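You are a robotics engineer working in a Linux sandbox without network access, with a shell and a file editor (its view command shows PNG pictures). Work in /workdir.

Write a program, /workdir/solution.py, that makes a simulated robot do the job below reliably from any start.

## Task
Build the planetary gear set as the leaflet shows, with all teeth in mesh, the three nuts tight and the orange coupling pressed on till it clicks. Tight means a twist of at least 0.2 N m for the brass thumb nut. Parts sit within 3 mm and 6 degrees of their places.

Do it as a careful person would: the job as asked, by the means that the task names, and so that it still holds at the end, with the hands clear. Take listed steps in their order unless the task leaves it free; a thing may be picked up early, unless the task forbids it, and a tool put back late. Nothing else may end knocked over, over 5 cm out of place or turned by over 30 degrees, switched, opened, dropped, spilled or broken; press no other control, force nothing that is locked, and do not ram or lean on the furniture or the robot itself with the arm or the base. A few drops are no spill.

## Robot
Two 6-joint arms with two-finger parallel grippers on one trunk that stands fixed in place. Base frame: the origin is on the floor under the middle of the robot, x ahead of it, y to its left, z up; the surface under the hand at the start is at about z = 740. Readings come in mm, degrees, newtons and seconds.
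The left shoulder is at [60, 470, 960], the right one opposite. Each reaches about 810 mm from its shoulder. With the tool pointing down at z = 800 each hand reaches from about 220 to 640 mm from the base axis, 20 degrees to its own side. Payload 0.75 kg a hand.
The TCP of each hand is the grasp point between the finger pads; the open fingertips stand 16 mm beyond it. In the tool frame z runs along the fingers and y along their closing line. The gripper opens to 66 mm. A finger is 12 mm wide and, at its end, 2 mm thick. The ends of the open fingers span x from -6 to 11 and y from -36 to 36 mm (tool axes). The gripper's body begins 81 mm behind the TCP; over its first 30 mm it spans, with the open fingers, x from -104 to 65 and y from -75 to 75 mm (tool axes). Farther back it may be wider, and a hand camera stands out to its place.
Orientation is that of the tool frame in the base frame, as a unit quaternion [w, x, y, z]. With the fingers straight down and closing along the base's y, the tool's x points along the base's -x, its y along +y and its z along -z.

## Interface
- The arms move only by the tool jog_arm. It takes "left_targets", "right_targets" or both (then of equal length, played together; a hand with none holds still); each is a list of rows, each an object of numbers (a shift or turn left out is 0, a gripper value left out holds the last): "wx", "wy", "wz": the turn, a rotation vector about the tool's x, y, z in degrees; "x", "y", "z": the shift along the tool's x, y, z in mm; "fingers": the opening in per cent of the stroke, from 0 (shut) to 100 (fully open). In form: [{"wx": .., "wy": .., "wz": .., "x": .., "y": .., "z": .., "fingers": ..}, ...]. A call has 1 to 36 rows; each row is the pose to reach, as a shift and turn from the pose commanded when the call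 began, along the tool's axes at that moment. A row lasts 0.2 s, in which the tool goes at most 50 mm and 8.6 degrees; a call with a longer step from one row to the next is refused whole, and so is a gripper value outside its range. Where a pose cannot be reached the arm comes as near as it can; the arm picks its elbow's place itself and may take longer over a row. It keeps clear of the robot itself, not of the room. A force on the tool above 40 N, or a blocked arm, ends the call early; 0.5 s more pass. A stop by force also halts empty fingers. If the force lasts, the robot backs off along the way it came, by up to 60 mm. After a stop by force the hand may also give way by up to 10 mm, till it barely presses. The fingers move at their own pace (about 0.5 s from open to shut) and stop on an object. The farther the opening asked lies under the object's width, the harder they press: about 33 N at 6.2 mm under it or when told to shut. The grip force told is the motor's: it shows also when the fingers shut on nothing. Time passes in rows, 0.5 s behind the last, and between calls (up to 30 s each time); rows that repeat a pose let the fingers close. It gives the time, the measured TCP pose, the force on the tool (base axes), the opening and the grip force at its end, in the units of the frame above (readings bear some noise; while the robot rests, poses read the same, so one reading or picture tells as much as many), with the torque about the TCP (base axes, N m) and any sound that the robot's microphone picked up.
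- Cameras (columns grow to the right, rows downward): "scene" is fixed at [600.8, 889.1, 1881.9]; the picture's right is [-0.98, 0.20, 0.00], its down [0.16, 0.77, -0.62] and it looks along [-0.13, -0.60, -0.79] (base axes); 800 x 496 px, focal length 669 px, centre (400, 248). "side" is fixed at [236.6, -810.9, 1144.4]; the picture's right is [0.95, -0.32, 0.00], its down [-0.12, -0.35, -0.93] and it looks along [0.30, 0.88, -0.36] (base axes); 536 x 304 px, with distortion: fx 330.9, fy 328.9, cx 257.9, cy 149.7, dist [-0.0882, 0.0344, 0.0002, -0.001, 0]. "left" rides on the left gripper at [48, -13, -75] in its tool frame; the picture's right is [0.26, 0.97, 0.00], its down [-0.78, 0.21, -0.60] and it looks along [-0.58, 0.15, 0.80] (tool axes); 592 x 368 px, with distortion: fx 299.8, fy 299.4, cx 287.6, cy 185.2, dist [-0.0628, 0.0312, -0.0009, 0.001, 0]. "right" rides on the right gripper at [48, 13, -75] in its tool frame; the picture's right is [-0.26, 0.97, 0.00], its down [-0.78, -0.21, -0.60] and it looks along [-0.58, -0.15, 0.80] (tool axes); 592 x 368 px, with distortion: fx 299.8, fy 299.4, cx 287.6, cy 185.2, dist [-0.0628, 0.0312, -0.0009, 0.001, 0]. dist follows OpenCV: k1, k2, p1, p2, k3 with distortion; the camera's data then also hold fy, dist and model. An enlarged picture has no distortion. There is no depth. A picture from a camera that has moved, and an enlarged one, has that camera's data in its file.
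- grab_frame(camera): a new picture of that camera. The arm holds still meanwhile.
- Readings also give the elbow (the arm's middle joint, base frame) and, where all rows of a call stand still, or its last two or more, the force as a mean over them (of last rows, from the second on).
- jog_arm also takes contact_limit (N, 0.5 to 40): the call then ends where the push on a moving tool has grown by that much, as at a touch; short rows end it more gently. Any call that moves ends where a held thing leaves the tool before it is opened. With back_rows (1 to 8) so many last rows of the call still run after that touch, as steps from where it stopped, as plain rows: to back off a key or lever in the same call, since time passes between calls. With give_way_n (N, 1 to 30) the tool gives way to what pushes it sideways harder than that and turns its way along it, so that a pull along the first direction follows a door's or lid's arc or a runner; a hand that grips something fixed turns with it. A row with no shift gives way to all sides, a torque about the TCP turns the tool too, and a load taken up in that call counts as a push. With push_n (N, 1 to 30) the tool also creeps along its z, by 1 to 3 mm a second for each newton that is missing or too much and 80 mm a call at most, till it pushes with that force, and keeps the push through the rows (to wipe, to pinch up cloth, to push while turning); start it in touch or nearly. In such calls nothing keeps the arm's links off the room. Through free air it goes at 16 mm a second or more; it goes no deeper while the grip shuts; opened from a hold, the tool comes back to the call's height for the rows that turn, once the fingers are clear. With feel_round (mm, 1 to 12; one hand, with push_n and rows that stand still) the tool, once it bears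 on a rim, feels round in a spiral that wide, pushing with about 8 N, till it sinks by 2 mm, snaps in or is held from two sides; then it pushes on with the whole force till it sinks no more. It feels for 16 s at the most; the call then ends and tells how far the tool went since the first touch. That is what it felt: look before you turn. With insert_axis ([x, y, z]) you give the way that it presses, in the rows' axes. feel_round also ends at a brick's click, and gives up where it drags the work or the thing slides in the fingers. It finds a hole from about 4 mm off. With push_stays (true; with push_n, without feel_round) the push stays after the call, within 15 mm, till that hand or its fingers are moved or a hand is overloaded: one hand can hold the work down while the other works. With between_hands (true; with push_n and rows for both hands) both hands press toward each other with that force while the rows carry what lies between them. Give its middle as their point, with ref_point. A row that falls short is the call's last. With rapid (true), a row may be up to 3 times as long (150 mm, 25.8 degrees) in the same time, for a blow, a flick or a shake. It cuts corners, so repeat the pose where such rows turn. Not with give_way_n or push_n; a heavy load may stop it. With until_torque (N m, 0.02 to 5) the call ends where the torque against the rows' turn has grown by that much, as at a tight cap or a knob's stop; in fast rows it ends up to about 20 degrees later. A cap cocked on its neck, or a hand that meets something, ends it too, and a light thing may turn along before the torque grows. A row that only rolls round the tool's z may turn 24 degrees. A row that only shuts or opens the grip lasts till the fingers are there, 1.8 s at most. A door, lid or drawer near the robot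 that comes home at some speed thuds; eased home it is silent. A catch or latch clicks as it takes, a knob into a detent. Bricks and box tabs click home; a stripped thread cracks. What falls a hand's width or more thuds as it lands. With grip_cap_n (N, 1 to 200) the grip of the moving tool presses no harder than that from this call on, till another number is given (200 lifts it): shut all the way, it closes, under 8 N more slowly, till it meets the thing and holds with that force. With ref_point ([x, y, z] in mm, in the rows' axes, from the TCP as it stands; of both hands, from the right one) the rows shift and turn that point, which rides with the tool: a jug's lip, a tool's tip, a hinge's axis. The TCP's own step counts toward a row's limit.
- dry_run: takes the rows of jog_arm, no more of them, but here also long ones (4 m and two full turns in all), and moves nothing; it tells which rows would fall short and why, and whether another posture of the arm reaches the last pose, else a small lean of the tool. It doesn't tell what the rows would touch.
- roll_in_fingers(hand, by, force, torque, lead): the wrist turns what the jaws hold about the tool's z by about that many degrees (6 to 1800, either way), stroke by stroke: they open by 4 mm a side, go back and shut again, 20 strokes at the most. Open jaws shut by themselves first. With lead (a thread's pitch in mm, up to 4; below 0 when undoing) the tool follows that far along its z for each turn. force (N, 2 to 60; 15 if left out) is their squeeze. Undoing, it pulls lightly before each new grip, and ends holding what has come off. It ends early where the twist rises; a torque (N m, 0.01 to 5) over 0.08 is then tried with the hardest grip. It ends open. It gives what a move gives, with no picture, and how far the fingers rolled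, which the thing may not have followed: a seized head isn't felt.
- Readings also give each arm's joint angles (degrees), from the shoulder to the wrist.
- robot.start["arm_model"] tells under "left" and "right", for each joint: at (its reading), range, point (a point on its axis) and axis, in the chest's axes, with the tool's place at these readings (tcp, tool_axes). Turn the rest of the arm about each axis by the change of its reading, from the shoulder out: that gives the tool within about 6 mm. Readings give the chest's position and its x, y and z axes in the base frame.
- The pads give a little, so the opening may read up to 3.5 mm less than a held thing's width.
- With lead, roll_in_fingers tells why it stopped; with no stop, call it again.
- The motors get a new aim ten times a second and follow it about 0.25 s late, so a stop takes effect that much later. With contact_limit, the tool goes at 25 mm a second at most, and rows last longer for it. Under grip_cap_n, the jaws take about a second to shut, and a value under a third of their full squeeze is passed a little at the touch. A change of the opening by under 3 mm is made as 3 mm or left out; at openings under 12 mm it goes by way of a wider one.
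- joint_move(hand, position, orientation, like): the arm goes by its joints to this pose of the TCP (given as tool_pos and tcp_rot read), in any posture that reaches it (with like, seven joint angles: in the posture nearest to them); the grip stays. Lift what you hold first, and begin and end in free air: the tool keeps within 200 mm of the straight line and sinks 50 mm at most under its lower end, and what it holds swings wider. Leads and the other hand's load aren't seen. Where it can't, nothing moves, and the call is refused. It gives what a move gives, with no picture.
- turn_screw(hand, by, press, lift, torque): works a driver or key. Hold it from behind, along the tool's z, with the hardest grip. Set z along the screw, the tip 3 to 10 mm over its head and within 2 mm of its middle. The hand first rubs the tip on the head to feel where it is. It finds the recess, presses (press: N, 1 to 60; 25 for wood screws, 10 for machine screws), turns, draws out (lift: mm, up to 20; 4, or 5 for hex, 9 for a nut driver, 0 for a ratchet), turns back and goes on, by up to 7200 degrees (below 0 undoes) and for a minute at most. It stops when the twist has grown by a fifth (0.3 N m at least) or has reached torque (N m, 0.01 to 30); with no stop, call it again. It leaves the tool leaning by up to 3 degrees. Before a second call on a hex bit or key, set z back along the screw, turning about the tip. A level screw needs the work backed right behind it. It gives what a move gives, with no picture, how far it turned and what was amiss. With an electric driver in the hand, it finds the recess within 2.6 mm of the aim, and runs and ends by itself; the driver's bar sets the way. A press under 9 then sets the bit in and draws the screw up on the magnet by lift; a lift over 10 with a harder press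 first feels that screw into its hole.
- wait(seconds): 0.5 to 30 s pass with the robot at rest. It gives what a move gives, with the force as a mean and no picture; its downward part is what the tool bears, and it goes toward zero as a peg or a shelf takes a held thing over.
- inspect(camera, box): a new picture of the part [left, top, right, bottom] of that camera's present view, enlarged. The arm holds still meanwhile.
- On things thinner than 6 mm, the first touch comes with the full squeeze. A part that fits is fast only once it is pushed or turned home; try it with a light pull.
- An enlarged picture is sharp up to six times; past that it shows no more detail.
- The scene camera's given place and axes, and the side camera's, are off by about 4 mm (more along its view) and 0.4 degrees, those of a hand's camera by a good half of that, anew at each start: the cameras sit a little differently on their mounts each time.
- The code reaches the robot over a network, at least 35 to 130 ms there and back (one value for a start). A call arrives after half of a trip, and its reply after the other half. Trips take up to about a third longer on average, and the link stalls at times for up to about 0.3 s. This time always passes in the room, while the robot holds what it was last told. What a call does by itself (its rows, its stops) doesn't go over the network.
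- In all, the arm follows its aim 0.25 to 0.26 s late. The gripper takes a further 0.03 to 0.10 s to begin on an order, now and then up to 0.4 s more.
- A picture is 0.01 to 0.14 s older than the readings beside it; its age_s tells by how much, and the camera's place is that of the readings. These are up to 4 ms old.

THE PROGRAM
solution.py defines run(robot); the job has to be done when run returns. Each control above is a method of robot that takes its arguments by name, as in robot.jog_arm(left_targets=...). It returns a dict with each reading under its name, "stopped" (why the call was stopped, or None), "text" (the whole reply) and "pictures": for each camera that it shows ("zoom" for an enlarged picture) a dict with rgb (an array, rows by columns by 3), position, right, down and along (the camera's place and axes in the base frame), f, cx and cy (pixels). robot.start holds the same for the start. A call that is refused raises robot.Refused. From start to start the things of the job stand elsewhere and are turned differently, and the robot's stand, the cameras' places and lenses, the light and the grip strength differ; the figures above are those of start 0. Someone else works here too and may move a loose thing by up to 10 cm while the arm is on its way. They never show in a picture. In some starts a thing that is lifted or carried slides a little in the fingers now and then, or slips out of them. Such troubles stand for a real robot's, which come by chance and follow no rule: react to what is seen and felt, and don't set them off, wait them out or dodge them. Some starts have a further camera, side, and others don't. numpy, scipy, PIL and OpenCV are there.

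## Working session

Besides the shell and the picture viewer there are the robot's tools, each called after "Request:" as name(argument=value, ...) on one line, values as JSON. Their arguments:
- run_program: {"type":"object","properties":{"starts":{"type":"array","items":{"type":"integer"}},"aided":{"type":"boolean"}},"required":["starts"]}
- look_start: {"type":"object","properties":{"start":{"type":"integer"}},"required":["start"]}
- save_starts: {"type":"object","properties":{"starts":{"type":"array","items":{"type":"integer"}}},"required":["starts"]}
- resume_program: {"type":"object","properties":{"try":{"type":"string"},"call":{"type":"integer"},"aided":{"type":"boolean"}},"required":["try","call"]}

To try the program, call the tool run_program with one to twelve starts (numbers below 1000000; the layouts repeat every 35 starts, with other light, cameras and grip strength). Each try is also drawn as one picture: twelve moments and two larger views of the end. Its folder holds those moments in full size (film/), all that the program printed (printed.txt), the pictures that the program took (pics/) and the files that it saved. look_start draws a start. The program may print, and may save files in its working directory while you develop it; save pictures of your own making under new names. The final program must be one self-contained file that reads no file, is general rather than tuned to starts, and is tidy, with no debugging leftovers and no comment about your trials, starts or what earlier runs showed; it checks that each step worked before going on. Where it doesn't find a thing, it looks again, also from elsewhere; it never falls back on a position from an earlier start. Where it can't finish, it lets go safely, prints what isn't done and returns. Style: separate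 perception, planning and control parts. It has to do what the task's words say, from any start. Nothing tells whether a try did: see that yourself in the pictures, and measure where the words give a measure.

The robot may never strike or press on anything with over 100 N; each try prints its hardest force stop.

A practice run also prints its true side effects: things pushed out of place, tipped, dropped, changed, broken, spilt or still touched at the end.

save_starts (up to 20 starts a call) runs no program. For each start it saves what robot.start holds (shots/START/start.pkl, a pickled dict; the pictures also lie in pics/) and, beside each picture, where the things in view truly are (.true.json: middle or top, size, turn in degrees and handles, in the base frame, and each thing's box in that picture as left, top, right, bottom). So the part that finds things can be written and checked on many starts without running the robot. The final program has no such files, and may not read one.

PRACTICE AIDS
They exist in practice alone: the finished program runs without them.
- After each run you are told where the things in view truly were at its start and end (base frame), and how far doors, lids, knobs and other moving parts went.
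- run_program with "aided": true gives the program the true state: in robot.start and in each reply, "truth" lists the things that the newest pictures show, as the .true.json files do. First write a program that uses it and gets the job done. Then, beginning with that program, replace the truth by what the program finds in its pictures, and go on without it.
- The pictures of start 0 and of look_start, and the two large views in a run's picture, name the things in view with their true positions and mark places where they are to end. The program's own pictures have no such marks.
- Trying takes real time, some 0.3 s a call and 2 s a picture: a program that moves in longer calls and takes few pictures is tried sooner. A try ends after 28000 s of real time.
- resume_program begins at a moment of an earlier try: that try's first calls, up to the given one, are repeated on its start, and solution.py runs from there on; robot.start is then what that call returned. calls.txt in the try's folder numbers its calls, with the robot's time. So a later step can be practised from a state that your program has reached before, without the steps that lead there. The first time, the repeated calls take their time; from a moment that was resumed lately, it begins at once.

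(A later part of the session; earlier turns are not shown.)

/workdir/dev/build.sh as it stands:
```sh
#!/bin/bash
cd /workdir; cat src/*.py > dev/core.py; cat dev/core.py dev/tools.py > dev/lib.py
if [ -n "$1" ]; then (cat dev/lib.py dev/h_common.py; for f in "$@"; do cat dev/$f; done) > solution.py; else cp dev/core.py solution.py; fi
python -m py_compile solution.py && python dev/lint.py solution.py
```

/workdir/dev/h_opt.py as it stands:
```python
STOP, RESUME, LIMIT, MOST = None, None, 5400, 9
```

```bash
cd /workdir; cat src/k_hand.py
```

```text
class Mishap(Exception):
    """A step did not go as planned."""


class Hand(Arm):
    """What an arm does with the things on the bench: look at them, take them, carry them and set them down."""

    def __init__(self, robot, model, bench):
        super().__init__(robot, model)
        self.bench, self.partner, self.parked = bench, None, False
        self.held, self.hold, self.idle_sag = None, None, self.extra_sag

    def empty(self):
        """Takes note that the part is no longer in the fingers; gives that part."""
        thing, self.held, self.extra_sag = self.held, None, self.idle_sag
        thing.pose = self.tool @ self.hold
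        return thing

    def stopped(self, reason):
        """Passes on why a call was stopped, unless the part has left the fingers."""
        if self.held and self.width < self.held.kind.grip[0] - 5.5:
            thing = self.empty()
            if not self.bench.in_housing(thing):
                self.bench.lose(thing)
            raise Mishap(f'the {thing.kind.name} slipped out of the fingers')
        return reason

    def rise(self, height, step=8.0, **options):
        goal = within_reach(self.model, shifted(self.tool, UP * height), self.held.kind.weight if self.held else 0.0)
        return self.stopped(self.follow(between(self.tool, goal, step), free=False, **options))

    def ease(self):
        """Takes the push off whatever the hand bears on."""
        self.follow([self.tool] * 2, free=False)

    def go(self, goal, opening=None):
        for _ in range(3):
            self.anchor()
            path = route(self.model, self.tool, goal, self.bench, self.held, self.hold)
            if self.stopped(self.follow(path, opening=opening)) in (None, 'out of reach'):
                return
            self.rise(20)
        raise Mishap(f'the {self.side} arm was stopped on its way')

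    def park(self):
        if not self.parked:
            heading = -10 * np.sign(SHOULDERS[self.side][1])
            self.go(pose(leaning(heading), SHOULDERS[self.side] + polar(270, heading, 20)), STROKE)
            self.parked = True

    def travel(self, goal, opening=None):
        self.partner.park()
        self.parked = False
        self.go(goal, opening)

    def view(self, point, distance, *manner):
        """Brings the camera to look at a point; tells whether the arm can."""
        tool = viewpoint(self.model, point, distance, *manner)
        if tool is not None:
            self.travel(tool, STROKE)
        return tool is not None

    def scan(self):
        """Takes a wide picture, and a closer one of each patch in it that no known thing accounts for."""
        bench, wide, tried = self.bench, self.look(), []

        def worth_a_look(patch):
            return (likely_kinds(patch, bench.missing()) and not bench.table.was_dismissed(patch)
                    and all(np.linalg.norm(patch.spot - old.spot) > 6 or patch.area < 0.7 * old.area for old in tried))

        while patch := next(filter(worth_a_look, strange_patches(wide, bench.things)), None):
            tried.append(patch)
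            close = self.look(ball(patch.spot, patch.radius + 22), 0.0)
            if thing := identify(bench, wide, close, patch, likely_kinds(patch, bench.missing())):
                bench.add(thing)
            else:
                bench.table.dismissed.append(patch)
        bench.table.note(wide, bench.things)

    def hover(self, thing, grasp):
        """Goes over a thing with open fingers; gives a picture of it."""
        rise = max(45.0, 25 + min(thing.kind.height, 71) - thing.kind.grip[1])
        obstacles = np.vstack([self.bench.obstacles(), self.bench.table.clutter])
        self.travel(hover_pose(self.model, grasp_pose(thing.kind, thing.pose, *grasp[1:]), rise, obstacles), STROKE)
        return self.look(np.vstack([thing.bounds, ball(thing.position, 30)]), 0.15)

    def close_on(self, thing, grasp):
        """Comes down round a thing from over it and grips it."""
        kind, tool = thing.kind, grasp_pose(thing.kind, thing.pose, *grasp[1:])
        opening = min(STROKE, kind.grip[0] + 12)
        over = shifted(tool, UP * max(13 + min(kind.height, 71) - kind.grip[1], self.tool[2, 3] - tool[2, 3] - 25))
        stopped = self.follow(between(self.tool, within_reach(self.model, over), 8), opening=opening) or self.glide(tool, 8)
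        for least in (1.6, 2.5, 3.0):
            if not stopped and least < np.linalg.norm((self.tool - tool)[:3, 3]) < 8:
                stopped = self.follow([tool] * 2)
        if not stopped and np.linalg.norm((self.tool - tool)[:3, 3]) < 4:
            self.hold, self.idle_sag = inverse(self.tool) @ thing.pose, self.extra_sag
            self.grip(0)
            if abs(self.width - kind.grip[0] + 0.7) < 3.5:
                if not grasp.side:
                    self.hold[1, 3] -= apply(self.hold, [0, 0, kind.grip[1]])[1]
                return
            self.grip(opening)
        self.rise(45)
        raise Mishap(f'the fingers missed the {kind.name}')

    def measure_loose(self, picture, thing):
        """Makes sure that a part still stands where it did."""
        fit = self.bench.see_loose(picture, thing)
        if fit.score < 0.5:
            self.bench.lose(thing)
            raise Mishap(f'the {thing.kind.name} is not where it was')
        thing.pose = fit.pose

    def find_again(self, thing, grasp):
        self.measure_loose(self.hover(thing, grasp), thing)

    def take(self, thing, grasp):
        self.find_again(thing, grasp)
        self.close_on(thing, grasp)
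        self.held = thing
        self.stopped(self.glide(within_reach(self.model, shifted(self.tool, UP * 35), thing.kind.weight), 8))
        self.see_held()

    def see_held(self):
        """Measures how the part sits in the fingers."""
        self.held.pose = self.tool @ self.hold
        picture = self.look(self.held.bounds, 0.15)
        fit = self.bench.see_held(picture, self.held, self.hold)
        if fit.score > 0.35:
            self.hold = inverse(picture.tool) @ fit.pose
        self.held.pose = picture.tool @ self.hold

    def over(self, goal, height):
        """The tool's pose that holds the part at this height over its goal."""
        return shifted(goal, UP * height) @ inverse(self.hold)

    def offset(self, goal):
        """The twist from the goal to the part in the fingers."""
        return pose_twist(inverse(goal) @ self.tool @ self.hold)

    def height(self, goal):
        """How far the highest side of the part in the fingers stands over its goal."""
        offset = self.offset(goal)
        return offset[2] + self.held.kind.radius * math.radians(max(0.0, np.linalg.norm(offset[3:5]) - 1.5))

    def sink(self, goal, height, step=2.0):
        return self.stopped(self.follow(between(self.tool, self.over(goal, height), step, 1.0), free=False))

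    def let_go(self, spare):
        """Opens the fingers a little and draws them off the part that they held."""
        thing = self.empty()
        self.ease()
        self.grip(thing.kind.grip[0] + spare)
        self.rise(min(thing.kind.height, 71) - thing.kind.grip[1] + 25, 5.0)
        self.anchor()

    def set_down(self, goal):
        thing = self.held
        self.travel(self.over(goal, 25))
        self.see_held()
        self.sink(goal, 6, 5.0)
        self.sink(goal, -3)
        if self.offset(goal)[2] > 2.5:
            self.sink(goal, -6)
        if self.offset(goal)[2] > 4:
            self.bench.table.keep_off(goal[:3, 3])
            raise Mishap(f'the {thing.kind.name} does not come down on the table')
        self.let_go(10)
        thing.pose = pose(aligning(thing.pose[:3, 2], goal[:3, 2]) @ thing.pose[:3, :3], [*thing.position[:2], goal[2, 3]])

    def carry(self, move):
        self.take(move.thing, move.grasp)
        self.set_down(move.goal)

    def pull(self, thing, shift):
        """Draws the thing in the fingers over the table, leaning into its friction bit by bit."""
        start, way, lead = self.tool, unit(shift), np.zeros(6)
        for _ in range(int(np.linalg.norm(shift) / 6) + 12):
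            done = (self.tool - start)[:3, 3] @ way
            left = np.linalg.norm(shift) - done
            if left < 4 or self.width < thing.kind.grip[0] - 5:
                break
            aim = self.model.joints_for(shifted(start, way * (done + min(left, 14))))
            if self.send(between(self.command, chain(self.side, aim - self.droop(aim)[0] + lead)[0], 7, 2)):
                lead = np.zeros(6)
            else:
                lead = lead + 0.6 * (aim - self.joints)
        self.held = thing
        self.let_go(12)
        thing.pose = upright([*thing.position[:2], TABLE], yaw_of(thing.pose))

    def rake(self, move):
        """Draws the carrier top over the table with the shut fingers pressed into one of its holes."""
        thing, (_, heading, lean, hole) = move.thing, move.grasp
        self.hover(Thing(TOP_HOLE, thing.pose @ pose(position=[*hole, 0])), move.grasp._replace(side=0))
        self.measure_loose(self.look(thing.bounds, 0.15), thing)
        start, end = (grasp_pose(TOP_HOLE, placed, heading, lean) for placed in (thing.pose @ pose(position=[*hole, 0]), move.goal))
        if not self.follow(between(self.tool, shifted(start, UP * 14), 8), opening=0):
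            path = between(self.tool, start, 2) + [start] * 2 + between(start, end, 3)
            self.follow(path, forces=[-UP * np.clip(2.0 * (row - 5), 0, 5) for row in range(len(path))])
        self.rise(40, 5.0)
        self.bench.lose(thing)


class Builder(Hand):
    """A hand that also puts parts into the housing."""

    def see_goal(self, goal):
        """The place for the held part, as a new picture shows it."""
        picture = self.look()
        self.held.pose = picture.tool @ self.hold
        self.bench.see_assembly(picture)
        return self.bench.slot_near(self.held.kind, goal)

    def line_up(self, goal, height):
        """Brings the part straight over its place, no lower than this height; gives that place."""
        sag = self.extra_sag
        for round_ in range(5):
            goal = self.see_goal(goal)
            offset = self.offset(goal)
            if not self.held.kind.pitch:
                goal, offset[5] = goal @ pose(about_z(offset[5])), 0.0
            leeway = 4.0 if round_ == 4 else 0.0
            if np.linalg.norm(offset[:2]) < 0.8 + 0.15 * round_ + leeway and np.abs(offset[3:]).max() < 0.7 + leeway:
                return goal
            if not leeway:
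                self.stopped(self.follow(between(self.tool, self.over(goal, np.clip(offset[2] - 1, height - 1.5, height + 2)), 1.5, 0.7)))
        self.extra_sag = sag
        raise Mishap(f'the {self.held.kind.name} cannot be lined up')

    def work_in(self, goal, width, force):
        """Presses the part lightly on what it caught on, and circles and twists it till it finds its way."""
        height, twist = self.height(goal), min(5.0, math.degrees(width / self.held.kind.radius))
        path, forces = [], []
        for step in range(17):
            swell = min(1, step / 3, (16 - step) / 3)
            place = upright(polar(width * swell, 45 * step, height), twist * swell * math.sin(1.25 * step))
            path.append(goal @ place @ inverse(self.hold))
            forces.append(-UP * force * min(1, (step + 1) / 2))
        self.stopped(self.follow(path, forces=forces))

    def sinks_to(self, goal, low):
        """Lowers the part toward a height; tells whether it has come down that far."""
        self.sink(goal, low)
        if self.held.kind.period or self.height(goal) > max(low + 3, 1.8):
            self.see_held()
        return self.height(goal) < max(low + 3.5, 1.8)

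    def get_down(self, goal, low):
        """Lowers the part to a height, past whatever it catches on; gives its goal, which a gear may have turned."""
        hold, tries = self.hold, [(1.5, 4, 0), (3.0, 6, 0), (1.5, 9, 9), (3.0, 9, -18)]
        while not self.sinks_to(goal, low):
            if not tries or np.linalg.norm(pose_twist(inverse(hold) @ self.hold)[3:]) > 20:
                raise Mishap(f'the {self.held.kind.name} caught on its way in')
            (width, force, angle), height = tries.pop(0), self.height(goal)
            if angle and self.held.kind is SUN and abs(height - SUN.catches[-1]) < 1.5:
                self.sink(goal, height + 3)
                goal = goal @ pose(about_z(angle))
                self.sink(goal, height + 3)
                self.sink(goal, height - 1)
            self.work_in(goal, width, force)
        return goal

    def lower(self, goal):
        kind = self.held.kind
        for catch in [catch for catch in kind.catches if catch < self.height(goal) + 2]:
            if self.height(goal) > catch + 12:
                self.stopped(self.glide(self.over(goal, catch + 6), 4, free=False))
                goal = self.line_up(goal, catch + 5)
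            goal = self.get_down(goal, max(catch - 7, -3))
        while kind not in (NUT, COUPLING) and self.height(goal) > 1.8:
            goal = self.get_down(goal, max(self.height(goal) - 12, -3))
        return goal

    def press_home(self, goal):
        """Pushes the coupling on till it clicks."""
        for force in (8, 14, 20, 26, 32):
            tool = self.over(goal, self.offset(goal)[2])
            self.stopped(self.follow([tool] * 4, forces=[-UP * force * share for share in (0.7, 0.85, 1, 1)]))
            if {'snap', 'click'} & set(self.sounds):
                return
        raise Mishap('the coupling does not click')

    @property
    def wrist_angle(self):
        return solve_joints(self.side, self.command)[5]

    @property
    def twist(self):
        return self.reply[self.side + '_torque'][2]

    def roll(self, angle, step, opening, **options):
        """Sets the fingers, then turns the hand about its own axis."""
        count = math.ceil(abs(angle) / step)
        rows = [{'fingers': 100 * opening / STROKE}] + [{'wz': angle * (row + 1) / count} for row in range(count)]
        self.note(self.robot.jog_arm(**{self.side + '_targets': rows}, **options))
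        self.command = self.command @ pose(about_z(angle))
        if stopped := self.reply['stopped']:
            self.lose_track(stopped=True)
            self.ease()
        if self.width < NUT.grip[0] - 4.5:
            raise Mishap('the fingers slid off the nut')
        return stopped

    def take_new_hold(self, nut, goal):
        """Lets go of the nut, turns back and centres the fingers on it; gives its height over its seat."""
        self.roll(-158 - self.wrist_angle, 23.9, 34)
        self.bench.see_assembly(self.look())
        goal = self.bench.slot_near(NUT, goal)
        fit = self.bench.see_mounted(self.look(apply(goal, ball(UP * 12, 22))), nut, goal)
        offset = pose_twist(inverse(goal) @ fit.pose)
        if fit.score < 0.6 or np.linalg.norm(offset[:2]) > 2.5:
            raise Mishap('the nut is not on its stud')
        nut.pose = fit.pose
        middle = (goal[:3, 3] + UP * offset[2] + nut.position) / 2 + UP * (NUT.grip[1] + TIP - 0.5)
        for least in (1.8, 2.0, 2.3):
            if np.linalg.norm((self.tool[:3, 3] - middle) * [1, 1, 0.8]) > least:
                self.follow(between(self.tool, pose(aligning(self.tool[:3, 2], -UP) @ self.tool[:3, :3], middle), 1.5))
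        return offset[2]

    def run_down(self, nut, goal, height):
        """Spins the nut with a light grip till it is nearly down."""
        heights = []
        while not heights or height > 1.9 and (len(heights) < 4 or heights[-4] - height > 0.6):
            if height > 1.9:
                self.roll(min(158 - self.wrist_angle, (height - 1.3) * 360 / THREAD_PITCH), 23.9, 22.5)
            height = self.take_new_hold(nut, goal)
            heights.append(height)
        if height > 3:
            raise Mishap('the nut does not run down its stud')

    def comes_tight(self):
        """Turns the nut slowly with a firm grip, and in small steps once it resists; tells whether it has come tight."""
        while (room := 137 - self.wrist_angle) > 10:
            if self.roll(min(room, 150), 4.5, 0, until_torque=0.13) or self.twist > 0.15:
                most = 0.0
                for step in range(10):
                    self.roll(2.5, 3, 0)
                    most = max(most, self.twist)
                    if most > 0.15 and step == 9 or most > NUT_TORQUE + 0.06 or most > max(NUT_TORQUE, self.twist + 0.08):
                        return most > NUT_TORQUE
                    if step == 3 and most <= 0.15:
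                        break
        return False

    def tighten(self, goal):
        """Screws the nut in the fingers down, and draws the hand off it."""
        height, nut = self.height(goal), self.empty()
        try:
            self.ease()
            self.run_down(nut, goal, height)
            for _ in range(6):
                if self.comes_tight():
                    return
                self.take_new_hold(nut, goal)
            raise Mishap('the nut does not come tight')
        finally:
            if self.width > NUT.grip[0] - 4.5:
                self.grip(34)
            self.rise(45, 6)
            self.anchor()
            self.roll(-self.wrist_angle, 23.9, STROKE)

    def measure(self, thing, goal):
        """A close look at a part in the housing; gives its fit and its place."""
        picture = self.look(apply(goal, thing.kind.bounds), 0.3)
        self.bench.see_assembly(picture)
        goal = self.bench.slot_near(thing.kind, goal)
        return self.bench.see_mounted(picture, thing, goal), goal

    def inspect_mounted(self, thing, goal):
        """Steps back from a part that was let go in the housing, and makes sure that it sits in its place."""
        self.rise(40, 14, opening=STROKE)
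        best, slack = None, min(len(thing.failures), 2)
        for swing in (None, -30, 30):
            if swing:
                self.view(goal[:3, 3], 220, 12, swing)
            self.bench.see_assembly(self.look(self.bench.housing.bounds), learn=True)
            fit, goal = self.measure(thing, self.bench.slot_near(thing.kind, goal))
            if fit.score > (best.score - 0.05 if best else 0.45):
                best, thing.pose, offset = fit, fit.pose, pose_twist(inverse(goal) @ fit.pose)
                in_mesh = not thing.kind.teeth or abs(offset[5]) < 6.5 + 1.5 * slack
                if in_mesh and np.abs(offset[:3]).max() < 1.9 + 0.4 * slack and np.linalg.norm(offset[3:5]) < 3 + slack:
                    thing.pose = upright([*fit.pose[:2, 3], goal[2, 3]], yaw_of(fit.pose))
                    return self.bench.set_mounted(thing)
        if not best:
            self.bench.lose(thing)
        raise Mishap(f'the {thing.kind.name} does not sit in its place')

    def check_mesh(self):
        """Measures how the planets' teeth stand. One on whose teeth the ring gear would land no longer counts as mounted."""
        bench, errors = self.bench, {}
        self.view(bench.housing.position + UP * PLANET.seat, 190)
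        bench.see_assembly(self.look(bench.housing.bounds), learn=True)
        for planet in bench.mounted(PLANET):
            fit = bench.see_mounted(self.look(planet.bounds, 0.3), planet, planet.pose)
            planet.pose = upright(planet.position, yaw_of(fit.pose))
            errors[planet] = abs(wrap(yaw_of(fit.pose) - bench.meshing_yaw(PLANET), PLANET.pitch))
        worst = max(errors, key=errors.get)
        worst.mounted = errors[worst] < 0.28 * PLANET.pitch
        return worst.mounted

    def bring(self, move):
        """Takes a part from the table and holds it straight over its place; gives that place."""
        thing, kind, yaw = move.thing, move.thing.kind, yaw_of(move.thing.pose)
        self.take(thing, move.grasp)
        goal = self.bench.slot_near(kind, move.goal @ pose(about_z(yaw_of(thing.pose) - yaw)))
        if kind.radius > 50:
            self.travel(within_reach(self.model, self.over(goal, kind.catches[0] + 7 + kind.sway), kind.weight))
            self.see_held()
            self.stopped(self.glide(self.over(goal, kind.catches[0] + 7), 5))
        else:
            self.travel(self.over(goal, kind.catches[0] + 7))
        self.see_held()
        return self.line_up(goal, kind.catches[0] + 3)

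    def take_again(self, move):
        """Grips a part that does not sit right in the housing and lifts it clear of what it caught on; gives its place."""
        thing, kind = move.thing, move.thing.kind
        self.find_again(thing, move.grasp)
        self.close_on(thing, move.grasp)
        self.held = thing
        self.see_held()
        goal = self.bench.slot_near(kind, thing.pose)
        height = self.height(goal)
        if kind is NUT and height < 5.5:
            return goal
        if height > 1.8 or kind is SUN:
            height = min([catch for catch in kind.catches if catch > height - 4], default=height) + 2
        self.sink(goal, height + 2)
        self.see_held()
        return self.line_up(goal, height + 2)

    def runs_on_studs(self, goal):
        """Whether the studs guide the held part: it then binds less when it is let go than when it is pulled."""
        kind, offset = self.held.kind, self.offset(goal)
        return kind in (RING, COVER) and offset[2] < kind.catches[-1] - 3 and np.linalg.norm(offset[:2]) < 4

    def mount(self, move):
        thing, kind, goal = move.thing, move.thing.kind, move.goal
        self.sounds = []
        try:
            goal = self.lower(self.take_again(move) if self.bench.in_housing(thing) else self.bring(move))
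            if kind is COUPLING:
                self.press_home(goal)
        except Mishap:
            if self.held and kind is CARRIER_TOP:             # a sun gear that is a tooth off forces the pins aside
                self.bench.mounted(SUN)[0].mounted = False
            if self.held and not self.runs_on_studs(goal):
                raise
            if not self.held:
                if kind in (NUT, COUPLING) or thing not in self.bench.things or not self.bench.in_housing(thing):
                    raise
                self.grip(kind.grip[0] + 6)
                self.rise(kind.height + 25, 5.0)
        if self.held and kind is NUT:
            self.tighten(goal)
        elif self.held:
            self.let_go(6)
        self.inspect_mounted(thing, goal)
```

```bash
cd /workdir; cat src/l_job.py src/h_bench.py
```

```text
# ======================================================================== the job

class Unfinished(Exception):
    """The job cannot go on."""


class Job:
    """The order of the work, and what to do when a step fails."""

    CALIBRATION_VIEWS = [(260, 20, 35, 30, 0), (260, 10, -35, -30, 0), (230, 0, 0, 50, -15), (230, 0, 0, -50, 15), (250, 35, 0, 0, 0)]

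    def __init__(self, robot):
        models = [ArmModel(side) for side in ('left', 'right')]
        self.bench = Bench(models)
        self.hands = [Builder(robot, model, self.bench) for model in models]
        self.hands[0].partner, self.hands[1].partner = self.hands[::-1]
        self.builder, self.shaken = None, False

    def sight_housing(self, hand, aims):
        """Searches for the housing round these points; gives a picture of it and its fit."""
        for aim, swing in itertools.product(aims, (0, 25)):
            for _ in range(2):
                if not hand.view(np.array([*aim[:2], TABLE + 20]), 340, 0, swing):
                    break
                picture = hand.look()
                spots = [picture.on_level(picture.pixels(patch.spot), TABLE + 25) for patch in green_patches(picture)[:3]]
                fits = [fit_housing(picture, self.bench.assembly_shape(), upright([*spot[:2], TABLE]), 55) for spot in spots]
                if not fits:
                    break
                fit = max(fits, key=merit_of)
                if fit.score > 0.62 and fit.count > 200:
                    return picture, fit
                aim = spots[0]
        raise Unfinished('the housing was not found')

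    def calibrate(self, hand):
        """Measures the housing from several sides, which tells the errors of the arm and its camera."""
        bench = self.bench
        aims = [(500, 90), (500, -150), (500, 300)]
        picture, fit = self.sight_housing(hand, [bench.housing.position] + aims if bench.housing else aims)
        if not bench.housing:
            bench.place_housing(fit.pose)
        bench.learn(picture, fit)
        for manner in self.CALIBRATION_VIEWS:
            if hand.view(bench.housing.position + UP * 50, *manner):
                picture = hand.look(ball(bench.housing.position + UP * 45, 95), 0.12)
                fit = fit_housing(picture, HOUSING.shape, bench.housing.pose, 35, (-4, 0, 4))
                if fit.score > 0.55 and fit.count > 150:
                    bench.learn(picture, fit)

    def survey(self, hand, distance, patience, sought=None):
        """Looks over the table on this arm's side, each time from where most of it is still unseen.

        What known things hide is looked at as often as patience tells. The survey ends when all of the sought kinds are found.
        """
        table, sign = self.bench.table, np.sign(SHOULDERS[hand.side][1])
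        share = TableMap.WORK_AREA & (sign * TableMap.CELLS[..., 1] > -20)
        if hand.width < STROKE - 2:
            hand.park()
        wide = hand.look()
        views = [(view, table.would_search(wide, view @ hand.model.mount) & share) for view in survey_views(hand.model, distance)]
        while sought is None or set(sought) & set(self.bench.missing()):
            wanted = ~table.searched & (table.looks < patience)
            gains = np.array([np.sum(cells & wanted) * TableMap.CELL ** 2 for _, cells in views])
            if gains.max() < (1500 if sought else 7000):
                break
            ways = [np.abs(hand.model.joints_for(view) - hand.joints).max() for view, _ in views]
            hand.travel(views[int(np.argmax(gains / np.add(ways, 150)))][0], STROKE)
            hand.scan()

    def set_up(self):
        for hand in self.hands:
            hand.park()
        for hand in self.hands:
            self.calibrate(hand)
            self.survey(hand, 380, 1)
        self.bench.table.conclude(self.bench.things)
        for hand in self.hands[::-1]:
            if self.bench.missing():
                self.survey(hand, 330, 2, self.bench.missing())
        for kind in self.bench.missing():
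            self.search(kind)
        self.bench.table.conclude(self.bench.things)
        self.builder = choose_builder(self.hands, self.bench)
        return True

    def search_holes(self):
        """Looks whether a pin stands in the parts block; it hardly shows there, as it mirrors the block's colour."""
        bench = self.bench
        for (floor, _), swing in itertools.product(bench.holes()[::-1], (0, 30)):
            hand = min(self.hands, key=lambda hand: reach_of(hand.side, floor))
            if PIN in bench.missing() and hand.view(floor, 260, 0, swing):
                fit = bench.fit_standing(hand.look(ball(floor + UP * 16, 35)), PIN, upright(floor), 10, (0,))
                if fit.score > 0.55 and fit.count > 40 and fit.pose[2, 3] > TABLE + 2:
                    bench.add(Thing(PIN, fit.pose))

    def search(self, kind):
        """Looks for a part: first round where one was lost, then over the whole table."""
        bench = self.bench
        bench.table.search_anew()
        for thing in [thing for thing in bench.lost if thing.kind is kind]:
            bench.lost.remove(thing)
            for distance, swing in ((330, 0), (300, 40), (300, -40)):
                hand = min(self.hands, key=lambda hand: reach_of(hand.side, thing.position) - 60 * (not hand.parked))
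                if kind in bench.missing() and hand.view(np.array([*thing.position[:2], TABLE]), distance, -6, swing):
                    hand.scan()
        if kind is PIN:
            self.search_holes()
        for distance in (380, 270):
            bench.table.search_anew()
            for hand in sorted(self.hands, key=lambda hand: hand.parked):
                if kind in bench.missing():
                    self.survey(hand, distance, 2, [kind])

    def find_housing_again(self, hand):
        bench = self.bench
        for swing in (25, -25):
            hand.view(bench.housing.position + UP * 50, 260, 0, swing)
            picture = hand.look(bench.housing.bounds, 0.15)
            fit = fit_housing(picture, bench.assembly_shape(), bench.housing.pose, 30, range(-30, 31, 4))
            if fit.score < 0.55:
                picture, fit = self.sight_housing(hand, [bench.housing.position])
            if swing > 0:
                bench.place_housing(fit.pose)
            bench.learn(picture, fit)

    def check_housing(self):
        """Makes sure that the housing still stands where it did."""
        bench = self.bench
        self.builder.view(bench.housing.position + UP * 50, 240)
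        fit = bench.see_assembly(self.builder.look(bench.housing.bounds))
        if fit.score < 0.4 or np.abs(pose_twist(inverse(bench.calibration.housing) @ fit.pose)[[0, 1, 5]]).max() > 1.3:
            self.find_housing_again(self.builder)

    def drag(self, plan):
        hand, thing, shift = plan.arm, plan.thing, plan.goal[:3, 3] - plan.thing.position
        if thing is self.bench.housing:
            if self.bench.see_assembly(hand.hover(thing, plan.grasp)).score < 0.4:
                return self.find_housing_again(hand)
        else:
            hand.find_again(thing, plan.grasp)
        hand.close_on(thing, plan.grasp)
        hand.pull(thing, shift)
        if thing is self.bench.housing:
            self.find_housing_again(hand)

    def perform(self, plan):
        try:
            {'mount': plan.arm.mount, 'carry': plan.arm.carry, 'drag': self.drag, 'rake': plan.arm.rake}[plan.action](plan)
        except Mishap:
            plan.thing.failures.append((plan.arm.side, plan.grasp.heading))
            self.shaken |= plan.action == 'mount' and (plan.thing.kind.radius > 50 or len(plan.thing.failures) > 1)
            raise

    def bring_housing(self):
        """Takes a step toward having the housing where the builder reaches all of it; tells whether it is there."""
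        for self.builder in (self.builder, self.builder.partner):
            if plan := next_step(plan_housing, self.hands, self.builder, self.bench):
                if plan.action:
                    self.perform(plan)
                return not plan.action
        raise Unfinished('the housing cannot be brought within reach')

    def advance(self, kind):
        """Takes a step toward mounting a part of this kind."""
        bench = self.bench
        if self.shaken:
            self.check_housing()
            self.shaken = False
        if not bench.loose(kind):
            self.search(kind)
        if not bench.loose(kind):
            raise Unfinished(f'no {kind.name} was found')
        things = [thing for thing in bench.loose(kind) if bench.in_housing(thing)] or bench.loose(kind)
        plan = next_step(plan_part, self.hands, self.builder, bench, things)
        if not plan:
            raise Unfinished(f'the {kind.name} cannot be taken')
        ring_is_next = kind is RING and plan.action == 'mount' and not bench.in_housing(plan.thing)
        if not ring_is_next or self.builder.check_mesh():
            self.perform(plan)

    def put_down(self):
        """Sets whatever a hand still holds down on the table."""
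        for hand in self.hands:
            if thing := hand.held:
                thing.pose = hand.tool @ hand.hold
                clear = self.bench.housing.position[2] + thing.kind.seat + thing.kind.catches[0] + 10
                hand.rise(max(15.0, (clear - thing.position[2]) * self.bench.in_housing(thing)), 4)
                place = resting_place(hand.model, self.bench, thing, hand.hold)
                if place is None:
                    raise Unfinished(f'there is no room to set the {thing.kind.name} down')
                hand.set_down(place)

    def attempt(self, step, *arguments):
        """Clears up after what went wrong before, then tries a step; gives what the step tells."""
        try:
            self.put_down()
            while self.bench.lost:
                self.search(self.bench.lost[0].kind)
            return step(*arguments)
        except Mishap as mishap:
            print(f'Trying again: {mishap}.')
            return False

    def remaining(self):
        return [kind for kind in LEAFLET if len(self.bench.mounted(kind)) < kind.count]

    def build(self):
        if not self.builder and not any(self.attempt(self.set_up) for _ in range(3)):
            raise Unfinished('the table could not be looked over')
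        if len(self.bench.mounted()) == 1 and not any(self.attempt(self.bring_housing) for _ in range(16)):
            raise Unfinished('the housing does not come within reach')
        steps = collections.Counter()
        while self.remaining():
            kind = self.remaining()[0]
            steps[kind] += 1
            if steps[kind] > 14 + 4 * kind.count:
                raise Unfinished(f'the {kind.name} failed too often')
            self.attempt(self.advance, kind)

    def finish(self):
        """Lets go safely and takes the hands out of the way."""
        for step in [self.put_down] + [hand.park for hand in sorted(self.hands, key=lambda hand: hand.parked)]:
            try:
                step()
            except (Mishap, Unfinished) as trouble:
                print(f'While letting go, {trouble}.')


def run(robot):
    job = Job(robot)
    try:
        job.build()
    except (Unfinished, Mishap, robot.Refused) as trouble:
        print(f'Stopping: {trouble}.')
    job.finish()
    left = [kind.name for kind in job.remaining()]
    print('Not mounted: ' + ', '.join(left) + '.' if left else 'The gear set is built.')


class Bench:
    """What is known about the things on the table, and how pictures keep it up to date."""

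    TURNING = (CARRIER, PIN, BUSH, PLANET, CARRIER_TOP)

    def __init__(self, models):
        self.calibration = Calibration(models)
        self.housing, self.things, self.table = None, [], TableMap()
        self.lost = []                              # the parts that went missing, each where it was last known
        self.stuck = []                             # the parts for which no way off their place is known

    def place_housing(self, roughly):
        """Takes note of a new place of the housing."""
        self.calibration.housing_moved(roughly)
        if not self.housing:
            self.housing = Thing(HOUSING, self.calibration.housing)
            self.housing.mounted = True
            self.things.append(self.housing)
        self.move_group(self.assembly(), self.housing, self.calibration.housing)

    def learn(self, picture, fit):
        """Takes a measurement of the housing into the calibration."""
        self.calibration.add(picture.model, picture.joints, inverse(picture.camera) @ fit.pose, fit.information)
        self.move_group(self.mounted(), self.housing, self.calibration.housing)

    def lose(self, thing):
        self.things.remove(thing)
        self.lost.append(thing)

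    def set_mounted(self, thing):
        thing.mounted = True
        if len(self.mounted(thing.kind)) == thing.kind.count:
            self.things = [other for other in self.things if other.mounted or other.kind is not thing.kind]

    def in_housing(self, thing):
        return thing.position[2] > TABLE + 20 and np.linalg.norm((thing.position - self.housing.position)[:2]) < 80

    def add(self, new):
        """Takes in a thing that was found; it replaces what was thought to stand in its place."""
        def stays(thing):
            if PARTS_BLOCK in (thing.kind, new.kind):
                return thing.kind is not new.kind
            twin = thing.kind is new.kind and np.linalg.norm(thing.position - new.position) < 24
            return thing.mounted or not twin and min(map(thing.gap_to, new.crown[::3])) > 2.5

        self.things = list(filter(stays, self.things)) + [new]

    def imagine(self, things):
        """This bench with other things on it, for planning."""
        bench = copy.copy(self)
        bench.things = things
        return bench

    def loose(self, kind=None):
        return [thing for thing in self.things if not thing.mounted and thing.kind in ([kind] if kind else LEAFLET)]

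    def missing(self):
        return [kind for kind in LEAFLET + [PARTS_BLOCK] if sum(thing.kind is kind for thing in self.things) < kind.count]

    def movable(self):
        return [thing for thing in self.loose() if thing not in self.stuck]

    def holes(self):
        """The floor and the radius of each hole in the parts block."""
        return [(apply(thing.pose, floor), radius) for thing in self.things if thing.kind is PARTS_BLOCK
                for floor, radius in BLOCK_HOLES.items()]

    def floor_under(self, point):
        return max([TABLE] + [floor[2] for floor, radius in self.holes() if np.linalg.norm((point - floor)[:2]) < radius + 2])

    def mounted(self, *kinds):
        return [thing for thing in self.things if thing.mounted and (not kinds or thing.kind in kinds)]

    def assembly(self):
        """The housing with all that lies in it, mounted or not."""
        return [thing for thing in self.things if thing.mounted or self.in_housing(thing)]

    def obstacles(self, *but):
        return np.vstack([thing.crown for thing in self.things if thing not in but] + [np.zeros((0, 3))])

    def hiders(self, *but, near=None):
        return [(thing.kind.shape, thing.pose) for thing in self.things if thing not in but
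                and (near is None or np.linalg.norm(thing.position[:2] - near[:2]) < 80 + thing.kind.radius)]

    def meshing_yaw(self, kind):
        """The turn at which a gear's teeth mesh as the carrier stands; the ring gear has a tooth in line with each stud."""
        housing = yaw_of(self.housing.pose)
        return housing + (4 if kind is SUN else -2) * (yaw_of(self.mounted(CARRIER)[0].pose) - housing)

    def slots(self, kind):
        """The free places in the housing for this kind of part."""
        if kind is PIN:
            carrier = self.mounted(CARRIER)[0]
            spots = [(apply(carrier.pose, [*hole, 22]), carrier) for hole in PIN_HOLES]
        elif kind in (BUSH, PLANET):
            spots = [(apply(pin.pose, [0, 0, pin.kind.height]), pin) for pin in self.mounted(PIN if kind is BUSH else BUSH)]
        elif kind is NUT:
            spots = [(apply(self.housing.pose, [*stud, 101]), self.housing) for stud in STUDS]
        else:
            base = {SUN: CARRIER, CARRIER_TOP: CARRIER, SMALL_BEARING: SUN, COUPLING: SUN}.get(kind, HOUSING)
            spots = [(apply(thing.pose, [0, 0, thing.kind.height]), thing) for thing in self.mounted(base)]
        yaw = self.meshing_yaw(kind) if kind.teeth else yaw_of(spots[0][1].pose) + (60 if kind is CARRIER else 0)
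        return [upright([x, y, self.housing.position[2] + kind.seat], yaw) for (x, y, _), _ in spots
                if all(math.hypot(x - other.position[0], y - other.position[1]) > 12 for other in self.mounted(kind))]

    def slot_near(self, kind, goal):
        """The free place that is nearest to a goal, turned as nearly like the goal as the part allows."""
        slot = min(self.slots(kind), key=lambda slot: np.linalg.norm((slot - goal)[:3, 3]))
        yaw = yaw_of(goal) + (wrap(yaw_of(slot) - yaw_of(goal), kind.pitch) if kind.pitch else 0)
        return pose(aligning(UP, self.housing.pose[:3, 2]) @ about_z(yaw), slot[:3, 3])

    def move_group(self, group, lead, placed):
        change = twist_pose(pose_twist(placed @ inverse(lead.pose)))
        for thing in group:
            thing.pose = change @ thing.pose

    def shape_of(self, group, lead):
        """The shape of several things together, in the frame of one of them."""
        shape = Shape()
        for thing in group:
            relative = inverse(lead.pose) @ thing.pose
            shape.include(thing.kind.shape, upright(relative[:3, 3], yaw_of(relative)))
        return shape

    def assembly_shape(self):
        return self.shape_of(self.assembly(), self.housing) if self.housing else HOUSING.shape

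    def fit_group(self, picture, group, lead, prior, spread, reaches):
        hiders = self.hiders(*group, near=lead.position)
        return picture.refine(self.shape_of(group, lead), lead.pose, looseness(spread), hiders, prior, reaches)

    def see_assembly(self, picture, learn=False):
        """Sets the housing, with all that is in it, to where this picture shows it; then finds the carrier's turn."""
        fixed = [thing for thing in self.mounted() if thing.kind not in self.TURNING]
        self.move_group(self.mounted(), self.housing, self.calibration.housing)
        fit = self.fit_group(picture, fixed, self.housing, None, (1, 1, 0.7, 0.15, 0.15, 0.4), (2.5, 1.5, 0.8, 0.5, 0.3))
        if learn and fit.score > 0.5 and fit.count > 120:
            self.learn(picture, fit)
        if fit.score > 0.3:
            self.move_group(self.mounted(), self.housing, fit.pose)
        if self.mounted(CARRIER) and not self.mounted(COVER):
            self.see_carrier(picture)
        return fit

    def see_carrier(self, picture):
        group, carrier = self.mounted(*self.TURNING), self.mounted(CARRIER)[0]
        centred = self.housing.pose @ upright([0, 0, CARRIER.seat], yaw_of(inverse(self.housing.pose) @ carrier.pose))
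        fit = self.fit_group(picture, group, carrier, centred, (0.2, 0.2, 0.3, 0.3, 0.3, 3), (2.5, 1.5, 0.8, 0.5, 0.3))
        if fit.score > 0.3:
            self.move_group(group, carrier, fit.pose)
        return fit

    def see_mounted(self, picture, thing, expected):
        """Fits a part near its place in the housing; it may still stand too high, or ride on one side."""
        kind, hiders = thing.kind, self.hiders(thing, near=expected[:3, 3])
        starts = [thing.pose] + [shifted(expected, UP * height) for height in np.arange(0, kind.catches[0] + 5, 2.0)]
        if kind is CARRIER_TOP:
            starts += [expected @ pose(turn(polar(8.5, angle + 30)), 3.7 * UP) for angle in range(0, 360, 60)]
        fits = [picture.refine(kind.shape, start, looseness((0.7, 0.7, 2, 2, 2, 5)), hiders) for start in starts]
        return picture.turn_to_teeth(kind, max(fits, key=merit_of), hiders)

    def fit_standing(self, picture, kind, guess, reach, turns, but=None):
        """Fits a thing that stands within reach of the guess: on the table, or askew on the parts block."""
        hiders, grain = self.hiders(but, near=guess[:3, 3]), 2.0 if kind.period else 1.0
        guesses = [guess @ pose(about_z(angle)) for angle in turns]
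        fits = []
        for start in picture.slide(kind.shape, guesses, reach, hiders, keep=4, grain=grain):
            flat = upright([*start[:2, 3], self.floor_under(start[:3, 3])], yaw_of(start))
            fits.append(picture.refine(kind.shape, start, looseness((5, 5, 0.5, 0.15, 0.15, 5)), hiders, flat, (2, 1.2, 0.8, 0.5, 0.3, 0.3)))
            if kind in LEAFLET and any(thing.kind is PARTS_BLOCK and thing.gap_to(start[:3, 3]) < kind.radius for thing in self.things):
                spread = (5, 5, 3, 6, 6, 5) if kind.radius > 25 else (5, 5, 3, 0.5, 0.5, 5)
                fit = picture.refine(kind.shape, start, looseness(spread), hiders, flat, (4, 3, 2, 1.5, 1.2, 0.8, 0.5, 0.3, 0.3))
                fits.append(fit._replace(score=fit.score - 0.03))
        return max(fits, key=merit_of, default=Fit(guess, 0.0, 0, np.zeros((6, 6))))

    def see_loose(self, picture, thing):
        """Fits a part near the place where it was last seen."""
        if self.in_housing(thing):
            self.see_assembly(picture)
            return self.see_mounted(picture, thing, self.slot_near(thing.kind, thing.pose))
        return self.fit_standing(picture, thing.kind, thing.pose, 14, (-6, -3, 0, 3, 6) if thing.kind.period else (0,), thing)

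    def see_held(self, picture, thing, hold):
        """Fits the part in the fingers; hold is its pose in the tool's frame as last known."""
        pinch, hiders = picture.tool @ pose(position=Gripper.PINCH), self.hiders(thing, near=(picture.tool @ hold)[:3, 3])
        slips = [(0, 0, 0), (0, 0, 6), (0, 0, -6), (-3, 0, 0), (3, 0, 0), (0, 0, 12), (0, 0, -12), *itertools.product((-3, 3), (0,), (8, -8))]
        if thing.kind is RING:
            slips += itertools.product((0,), (6, -6, 12, -12), (0, 8, -8))
        fits = []
        for slide, droop, tip in slips:
            expected = pinch @ twist_pose([0, 0, slide, droop, tip, 0]) @ inverse(pinch) @ picture.tool @ hold
            fits.append(picture.refine(thing.kind.shape, expected, looseness((1.5, 1, 1.5, 1.5, 2.5, 2), expected, pinch),
                                       hiders, reaches=(2.5, 1.8, 1.2, 0.8, 0.5, 0.3, 0.3)))
            if fits[-1].score > 0.65:
                break
        return picture.turn_to_teeth(thing.kind, max(fits, key=merit_of), hiders)
```

```bash
cd /workdir; ls runs | tail -14; grep -n "^--- 68[0-3]\|^68[0-3]\|^\[68[0-3]" runs/047_start73/texts.txt | head; head -c 600 runs/047_start73/texts.txt; cat dev/lg; cat dev/seg; cat dev/mk.sh
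```

```text
046_start69
046_start77
047_start102
047_start104
047_start70
047_start71
047_start72
047_start73
047_start74
047_start75
047_start79
047_start94
047_start96
047_start97
472:681 "t: 1126.8\nleft_tool_pos: [324.6, 414.2, 979.2]\nleft_tcp_rot: [0.009, 0.079, 0.996, -0.037]\nleft_wrist_force: [0.7, -0.3, 0.3]\nleft_torque: [-0.01, 0.0, 0.01]\nleft_gripper_width: 66.1\nleft_grip_force: 0.1\nleft_joint angles: [8.9, -15.3, 0.0, 122.0, 4.3, 72.0, -1.4]\nleft_elbow: [39.0, 472.9, 1264.9]\nright_tool_pos: [643.6, -334.5, 822.7]\nright_tcp_rot: [0.386, -0.101, 0.916, 0.024]\nright_wrist_force: [8.8, 3.5, -7.3]\nright_torque: [-0.13, 0.11, -0.08]\nright_gripper_width: 28.7\nright_grip_force: 32.7\nright_joint angles: [14.1, 37.9, 0.0, 93.4, -42.1, 4.4, 42.2]\nright_elbow: [284.0, -414.1, 1160.1]\nright hand out of reach, approached as far as the arm can: row 7 (row 7: the arm can't take that pose from this posture; short by 16.0 mm and 2.0 degrees)\nright joints allow a turn about the tool's z of: [140.0, -230.0]\nchest position: [0.1, -0.1, 960.1]\nchest axes: [[1.0, 0.0, 0.0], [0.0, 1.0, 0.0], [0.0, 0.0, 1.0]]\nstops so far: 27, the hardest at 40 N"
473:682 "t: 1127.9\nleft_tool_pos: [324.6, 414.2, 979.2]\nleft_tcp_rot: [0.009, 0.079, 0.996, -0.037]\nleft_wrist_force: [1.7, 0.5, 0.4]\nleft_torque: [0.04, 0.02, 0.0]\nleft_gripper_width: 66.1\nleft_grip_force: 0.1\nleft_joint angles: [8.9, -15.3, 0.0, 122.0, 4.3, 72.1, -1.4]\nleft_elbow: [39.0, 472.9, 1264.9]\nright_tool_pos: [644.0, -334.7, 823.4]\nright_tcp_rot: [0.391, -0.1, 0.915, 0.023]\nright_wrist_force: [7.6, 3.0, -7.6]\nright_torque: [-0.1, 0.08, -0.13]\nright_gripper_width: 28.7\nright_grip_force: 33.4\nright_joint angles: [14.1, 37.8, 0.0, 93.6, -50.2, 4.1, 50.3]\nright_elbow: [284.0, -414.1, 1160.1]\nright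 joints allow a turn about the tool's z of: [130.0, -240.0]\nchest position: [0.1, -0.1, 960.1]\nchest axes: [[1.0, 0.0, 0.0], [0.0, 1.0, 0.0], [0.0, 0.0, 1.0]]\nstops so far: 27, the hardest at 40 N"
1 't: 1.4\nleft_tool_pos: [280.2, 65.0, 1070.7]\nleft_tcp_rot: [-0.006, 0.002, 1.0, 0.008]\nleft_wrist_force: [0.3, -1.0, 0.4]\nleft_torque: [0.22, 0.1, 0.01]\nleft_gripper_width: 66.1\nleft_grip_force: 0.1\nleft_joint angles: [61.4, 22.6, 0.0, 56.5, 0.2, 102.0, 61.2]\nleft_elbow: [142.0, 320.0, 1214.1]\nright_tool_pos: [347.5, -230.6, 994.8]\nright_tcp_rot: [-0.006, -0.001, 1.0, -0.003]\nright_wrist_force: [-1.1, -0.3, 0.3]\nright_torque: [-0.08, 0.01, -0.01]\nright_gripper_width: 66.1\nright_grip_force: 0.1\nright_joint angles: [39.7, 4.5, 0.0, 97.0, 0.1, 79.3, 39.5]\nright_elbow: [124.0, -4#!/bin/bash
# lg RUN_START FROM TO [exclude regex]
awk -v a=$2 -v b=$3 '$1>=a && $1<=b' /workdir/runs/$1/log.txt | grep -Ev "${4:-^$}" | sed -E 's/  +/ /g; s/\[ /[/g; s/ \]/]/g' | cut -c1-${W:-135}
#!/bin/bash
# seg RUN 'kind regex' 'line regex' : lines of the MOUNT segments
awk -v k="MOUNT.*$2" '/MOUNT|CARRY|DRAG|SEARCH|MESH/{on=($0~k)} on' /workdir/runs/$1/log.txt | grep -E "${3:-.}" | sed -E 's/  +/ /g; s/^ //; s/\[ /[/g; s/ \]/]/g; s/ carrier [0-9].*//' | cut -d' ' -f1,3- | cut -c1-${W:-90}
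#!/bin/bash
# mk.sh STOP RESUME ; env LIMIT (real s), MOST (mishaps)
cd /workdir; echo "STOP, RESUME, LIMIT, MOST = ${1:-None}, ${2:-None}, ${LIMIT:-1500}, ${MOST:-4}" > dev/h_opt.py; dev/build.sh h_state.py h_opt.py h_main.py $3
```

```bash
cd /workdir; grep -n "slipped\|Trying" runs/047_start94/log.txt | cut -c1-200; cat src/g_find.py
```

```text
411: 767 1159.7 !! MISHAP the thumb nut slipped out of the fingers


def disc(radius):
    return cv2.getStructuringElement(cv2.MORPH_ELLIPSE, (2 * int(radius) + 1,) * 2)


def depth_in(mask):
    return cv2.distanceTransform(mask.astype(np.uint8), cv2.DIST_L2, 3)


def in_work_area(points):
    reach = np.min([np.linalg.norm((points - shoulder)[..., :2], axis=-1) for shoulder in SHOULDERS.values()], axis=0)
    return (points[..., 0] > 190) & (reach < 790) & (np.abs(points[..., 1]) < 680)


def patches_in(picture, mask):
    """The connected patches of a mask, with their places and sizes on the table; largest first."""
    count, labels, stats, _ = cv2.connectedComponentsWithStats(mask.astype(np.uint8))
    found = []
    for label, (left, top, width, height, area) in enumerate(stats[1:count], 1):
        spot = picture.on_level((left + width / 2, top + height / 2), TABLE + 10)
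        scale = picture.scale(spot)
        if area >= 12 and in_work_area(spot):
            found.append(Patch(area / scale ** 2, spot, math.hypot(width, height) / scale / 2, labels == label, True))
    return sorted(found, key=lambda patch: -patch.area)


def strange_patches(picture, known):
    """The patches on the table, of a part's size, that none of the known things accounts for."""
    blocks = [thing for thing in known if thing.kind is PARTS_BLOCK]
    on_block = np.zeros(picture.odd.shape, np.uint8)
    for block in blocks:
        cv2.fillConvexPoly(on_block, picture.hull_of(block.crown), 1)
    on_block = (on_block > 0) & (depth_in(picture.hue[..., 0] > -0.33) > 1.5)
    explained = picture.covered(blocks, 5.0) & ~on_block | picture.covered([thing for thing in known if thing not in blocks], 5.0)
    mask = (picture.odd & ~explained & (picture.view_depth > 0)).astype(np.uint8)
    mask = cv2.morphologyEx(cv2.morphologyEx(mask, cv2.MORPH_CLOSE, disc(2)), cv2.MORPH_OPEN, disc(1)) > 0
    width = 36 * picture.scale(picture.on_level(picture.size * [0.5, 0.3], TABLE))
    bulk = mask & (depth_in(depth_in(mask) < width) < 1.5 * width)
    found = []
    for patch in patches_in(picture, bulk) + patches_in(picture, mask & ~bulk):
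        rim = cv2.dilate(patch.mask.astype(np.uint8), disc(4)) > patch.mask
        whole = picture.view_depth[rim].min() > 0
        free = (~picture.odd | explained)[rim].mean()
        least = 1200 if not whole else 110 if explained[rim].mean() > 0.15 else 35
        if patch.area > least and patch.radius < 160 and free > 0.45:
            found.append(patch._replace(radius=patch.radius + (0 if whole else 40), whole=whole))
    return sorted(found, key=lambda patch: -patch.area)


def green_patches(picture):
    green = (picture.hue[..., 0] < -0.28) & (picture.hue[..., 1] < 0.36) & ~picture.fingers
    return [patch for patch in patches_in(picture, cv2.morphologyEx(green.astype(np.uint8), cv2.MORPH_OPEN, disc(1)))
            if patch.area > 2500]


def fit_housing(picture, shape, guess, reach, turns=range(0, 360, 5)):
    """The housing, whose shape takes in what is mounted, in a picture whose camera's place may be off by centimetres and degrees."""
    def settle(start):
        return picture.refine(shape, start, looseness((20, 20, 20, 5, 5, 10)), reaches=(7, 5, 4, 3, 2, 1.5, 1, 0.5, 0.3))

    starts = picture.slide(shape, [guess @ pose(about_z(angle)) for angle in turns], reach, keep=5, grain=2.5)
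    fit = max(map(settle, starts or [guess]), key=merit_of)
    return max((settle(fit.pose @ pose(about_z(angle))) for angle in ((0, 120, 240) if len(turns) > 20 else (0,))), key=merit_of)


def likely_kinds(patch, missing):
    """The kinds of thing that a patch may be, by its size; one that runs out of the picture must be large and still sought."""
    kinds = LEAFLET + [PARTS_BLOCK] if patch.whole else [kind for kind in missing if kind.radius > 35]
    return [kind for kind in kinds if 0.2 * kind.radius ** 2 < patch.area < 14 * kind.radius * (kind.radius + kind.height)]


def identify(bench, wide, close, patch, kinds):
    """The largest kind of thing whose shape and hue fit a patch of the wide picture in the closer picture."""
    best, found = 0.0, None
    for kind in kinds:
        spot = close.on_level(close.pixels(patch.spot), TABLE + kind.height / 2)
        reach = max(0.6 * patch.radius, 0.8 * kind.radius - 0.5 * patch.radius) + 6
        fit = bench.fit_standing(close, kind, upright([*spot[:2], TABLE]), min(reach, 90), range(0, kind.period or 1, 4))
        thing = Thing(kind, fit.pose)
        hue = np.median(close.sample(close.hue, apply(fit.pose, kind.shape.faces)), axis=0)
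        score = fit.score - max(0.0, np.linalg.norm(hue - kind.hue) - 0.2)
        if score < 0.47 or fit.count < 0.5 * len(kind.shape.points) or score ** 3 * fit.count * kind.radius < best:
            continue
        body, near = wide.covered([thing], 0.0), wide.covered([thing], 4.0)
        round_it = wide.covered([thing], 12.0) & ~near & ~wide.covered(bench.things, 3.0) & (wide.view_depth > 0)
        if near[patch.mask].mean() > 0.3 and wide.odd[body].mean() > 0.45 and wide.odd[round_it].sum() <= 0.6 * round_it.sum():
            best, found = score ** 3 * fit.count * kind.radius, thing
    return found


class TableMap:
    """Where the table is bare, where it has been searched, and what stands behind the parts."""

    CELL = 5.0
    CELLS = np.stack(np.meshgrid(np.arange(150, 880, CELL), np.arange(-720, 740, CELL), TABLE, indexing='ij'), -1)[:, :, 0]
    SIZE = CELLS.shape[:2]
    WORK_AREA = in_work_area(CELLS) & (CELLS[..., 0] > 215) & (CELLS[..., 0] < 780) & (np.abs(CELLS[..., 1] - 30) < 620)

    def __init__(self):
        self.votes, self.room, self.clutter = np.zeros(self.SIZE, int), np.zeros(self.SIZE), np.zeros((0, 3))
        self.seen = np.zeros(self.SIZE, bool)
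        self.search_anew()

    def search_anew(self):
        self.looks, self.searched = np.zeros(self.SIZE, int), np.zeros(self.SIZE, bool)
        self.dismissed = []                         # the patches that turned out to be no part

    def was_dismissed(self, patch):
        return sum(np.linalg.norm(patch.spot - old.spot) < 8 + 0.3 * old.radius and patch.area < 2 * old.area
                   and old.area < 2 * patch.area for old in self.dismissed) > 1

    def would_search(self, picture, camera):
        """The cells that a picture like this one shows well from another place of the camera."""
        distance = np.linalg.norm(self.CELLS - camera[:3, 3], axis=2)
        return ((picture.sample(picture.view_depth, self.CELLS, camera) * distance / picture.f > 28)
                & (distance < 1.6 * (camera[2, 3] - TABLE)))

    def note(self, picture, known):
        shown = self.would_search(picture, picture.camera)
        unhidden = picture.sample((picture.view_depth > 0) & ~picture.covered(known, 4.0), self.CELLS)
        self.looks += shown
        self.searched |= shown & unhidden
        self.seen |= self.searched
        self.votes += unhidden * np.where(picture.sample(depth_in(~picture.odd) > 2, self.CELLS), 3, -2)

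    def conclude(self, known):
        """Works out the room that each cell has on the table, and takes what stands behind it for tall."""
        top = self.votes > 0
        for thing in known:
            top |= np.linalg.norm(self.CELLS[..., :2] - thing.position[:2], axis=2) < min(thing.kind.radius, 70) + 12
            top[self.index(thing.crown)] = True
        top = cv2.morphologyEx(cv2.morphologyEx(top.astype(np.uint8), cv2.MORPH_CLOSE, disc(2)), cv2.MORPH_OPEN, disc(3))
        labels = cv2.connectedComponents(top)[1]
        top = labels == labels[self.index(known[0].position)]
        top |= cv2.morphologyEx((~top).astype(np.uint8), cv2.MORPH_OPEN, disc(5)) == 0
        self.room = depth_in(np.pad(top[1:-1, 1:-1], 1)) * self.CELL
        self.room *= gaps_to(np.vstack([thing.bounds for thing in known]), self.CELLS) < 170
        depth = depth_in(~top) * self.CELL
        behind = (np.cumsum(top, axis=0) > 30) & (depth > 0) & (depth < 130) & (self.seen | (self.CELLS[..., 0] > 620))
        _, labels, stats, _ = cv2.connectedComponentsWithStats(behind.astype(np.uint8))
        leaflet = np.abs(stats[labels, cv2.CC_STAT_WIDTH] * self.CELL - 450) < 110      # it leans back on its stand
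        points = self.CELLS + UP * np.minimum(np.where(leaflet, 20 + 1.8 * depth, 135 + depth), 270)[..., None]
        self.clutter = points[::2, ::2][behind[::2, ::2]]

    def keep_off(self, point):
        self.room = np.minimum(self.room, np.linalg.norm(self.CELLS[..., :2] - point[:2], axis=2))

    def index(self, points):
        cells = np.round((points[..., :2] - self.CELLS[0, 0, :2]) / self.CELL).astype(int)
        return tuple(np.clip(cells, 0, np.array(self.SIZE) - 1).T)

    def room_at(self, points):
        return self.room[self.index(points)]
```

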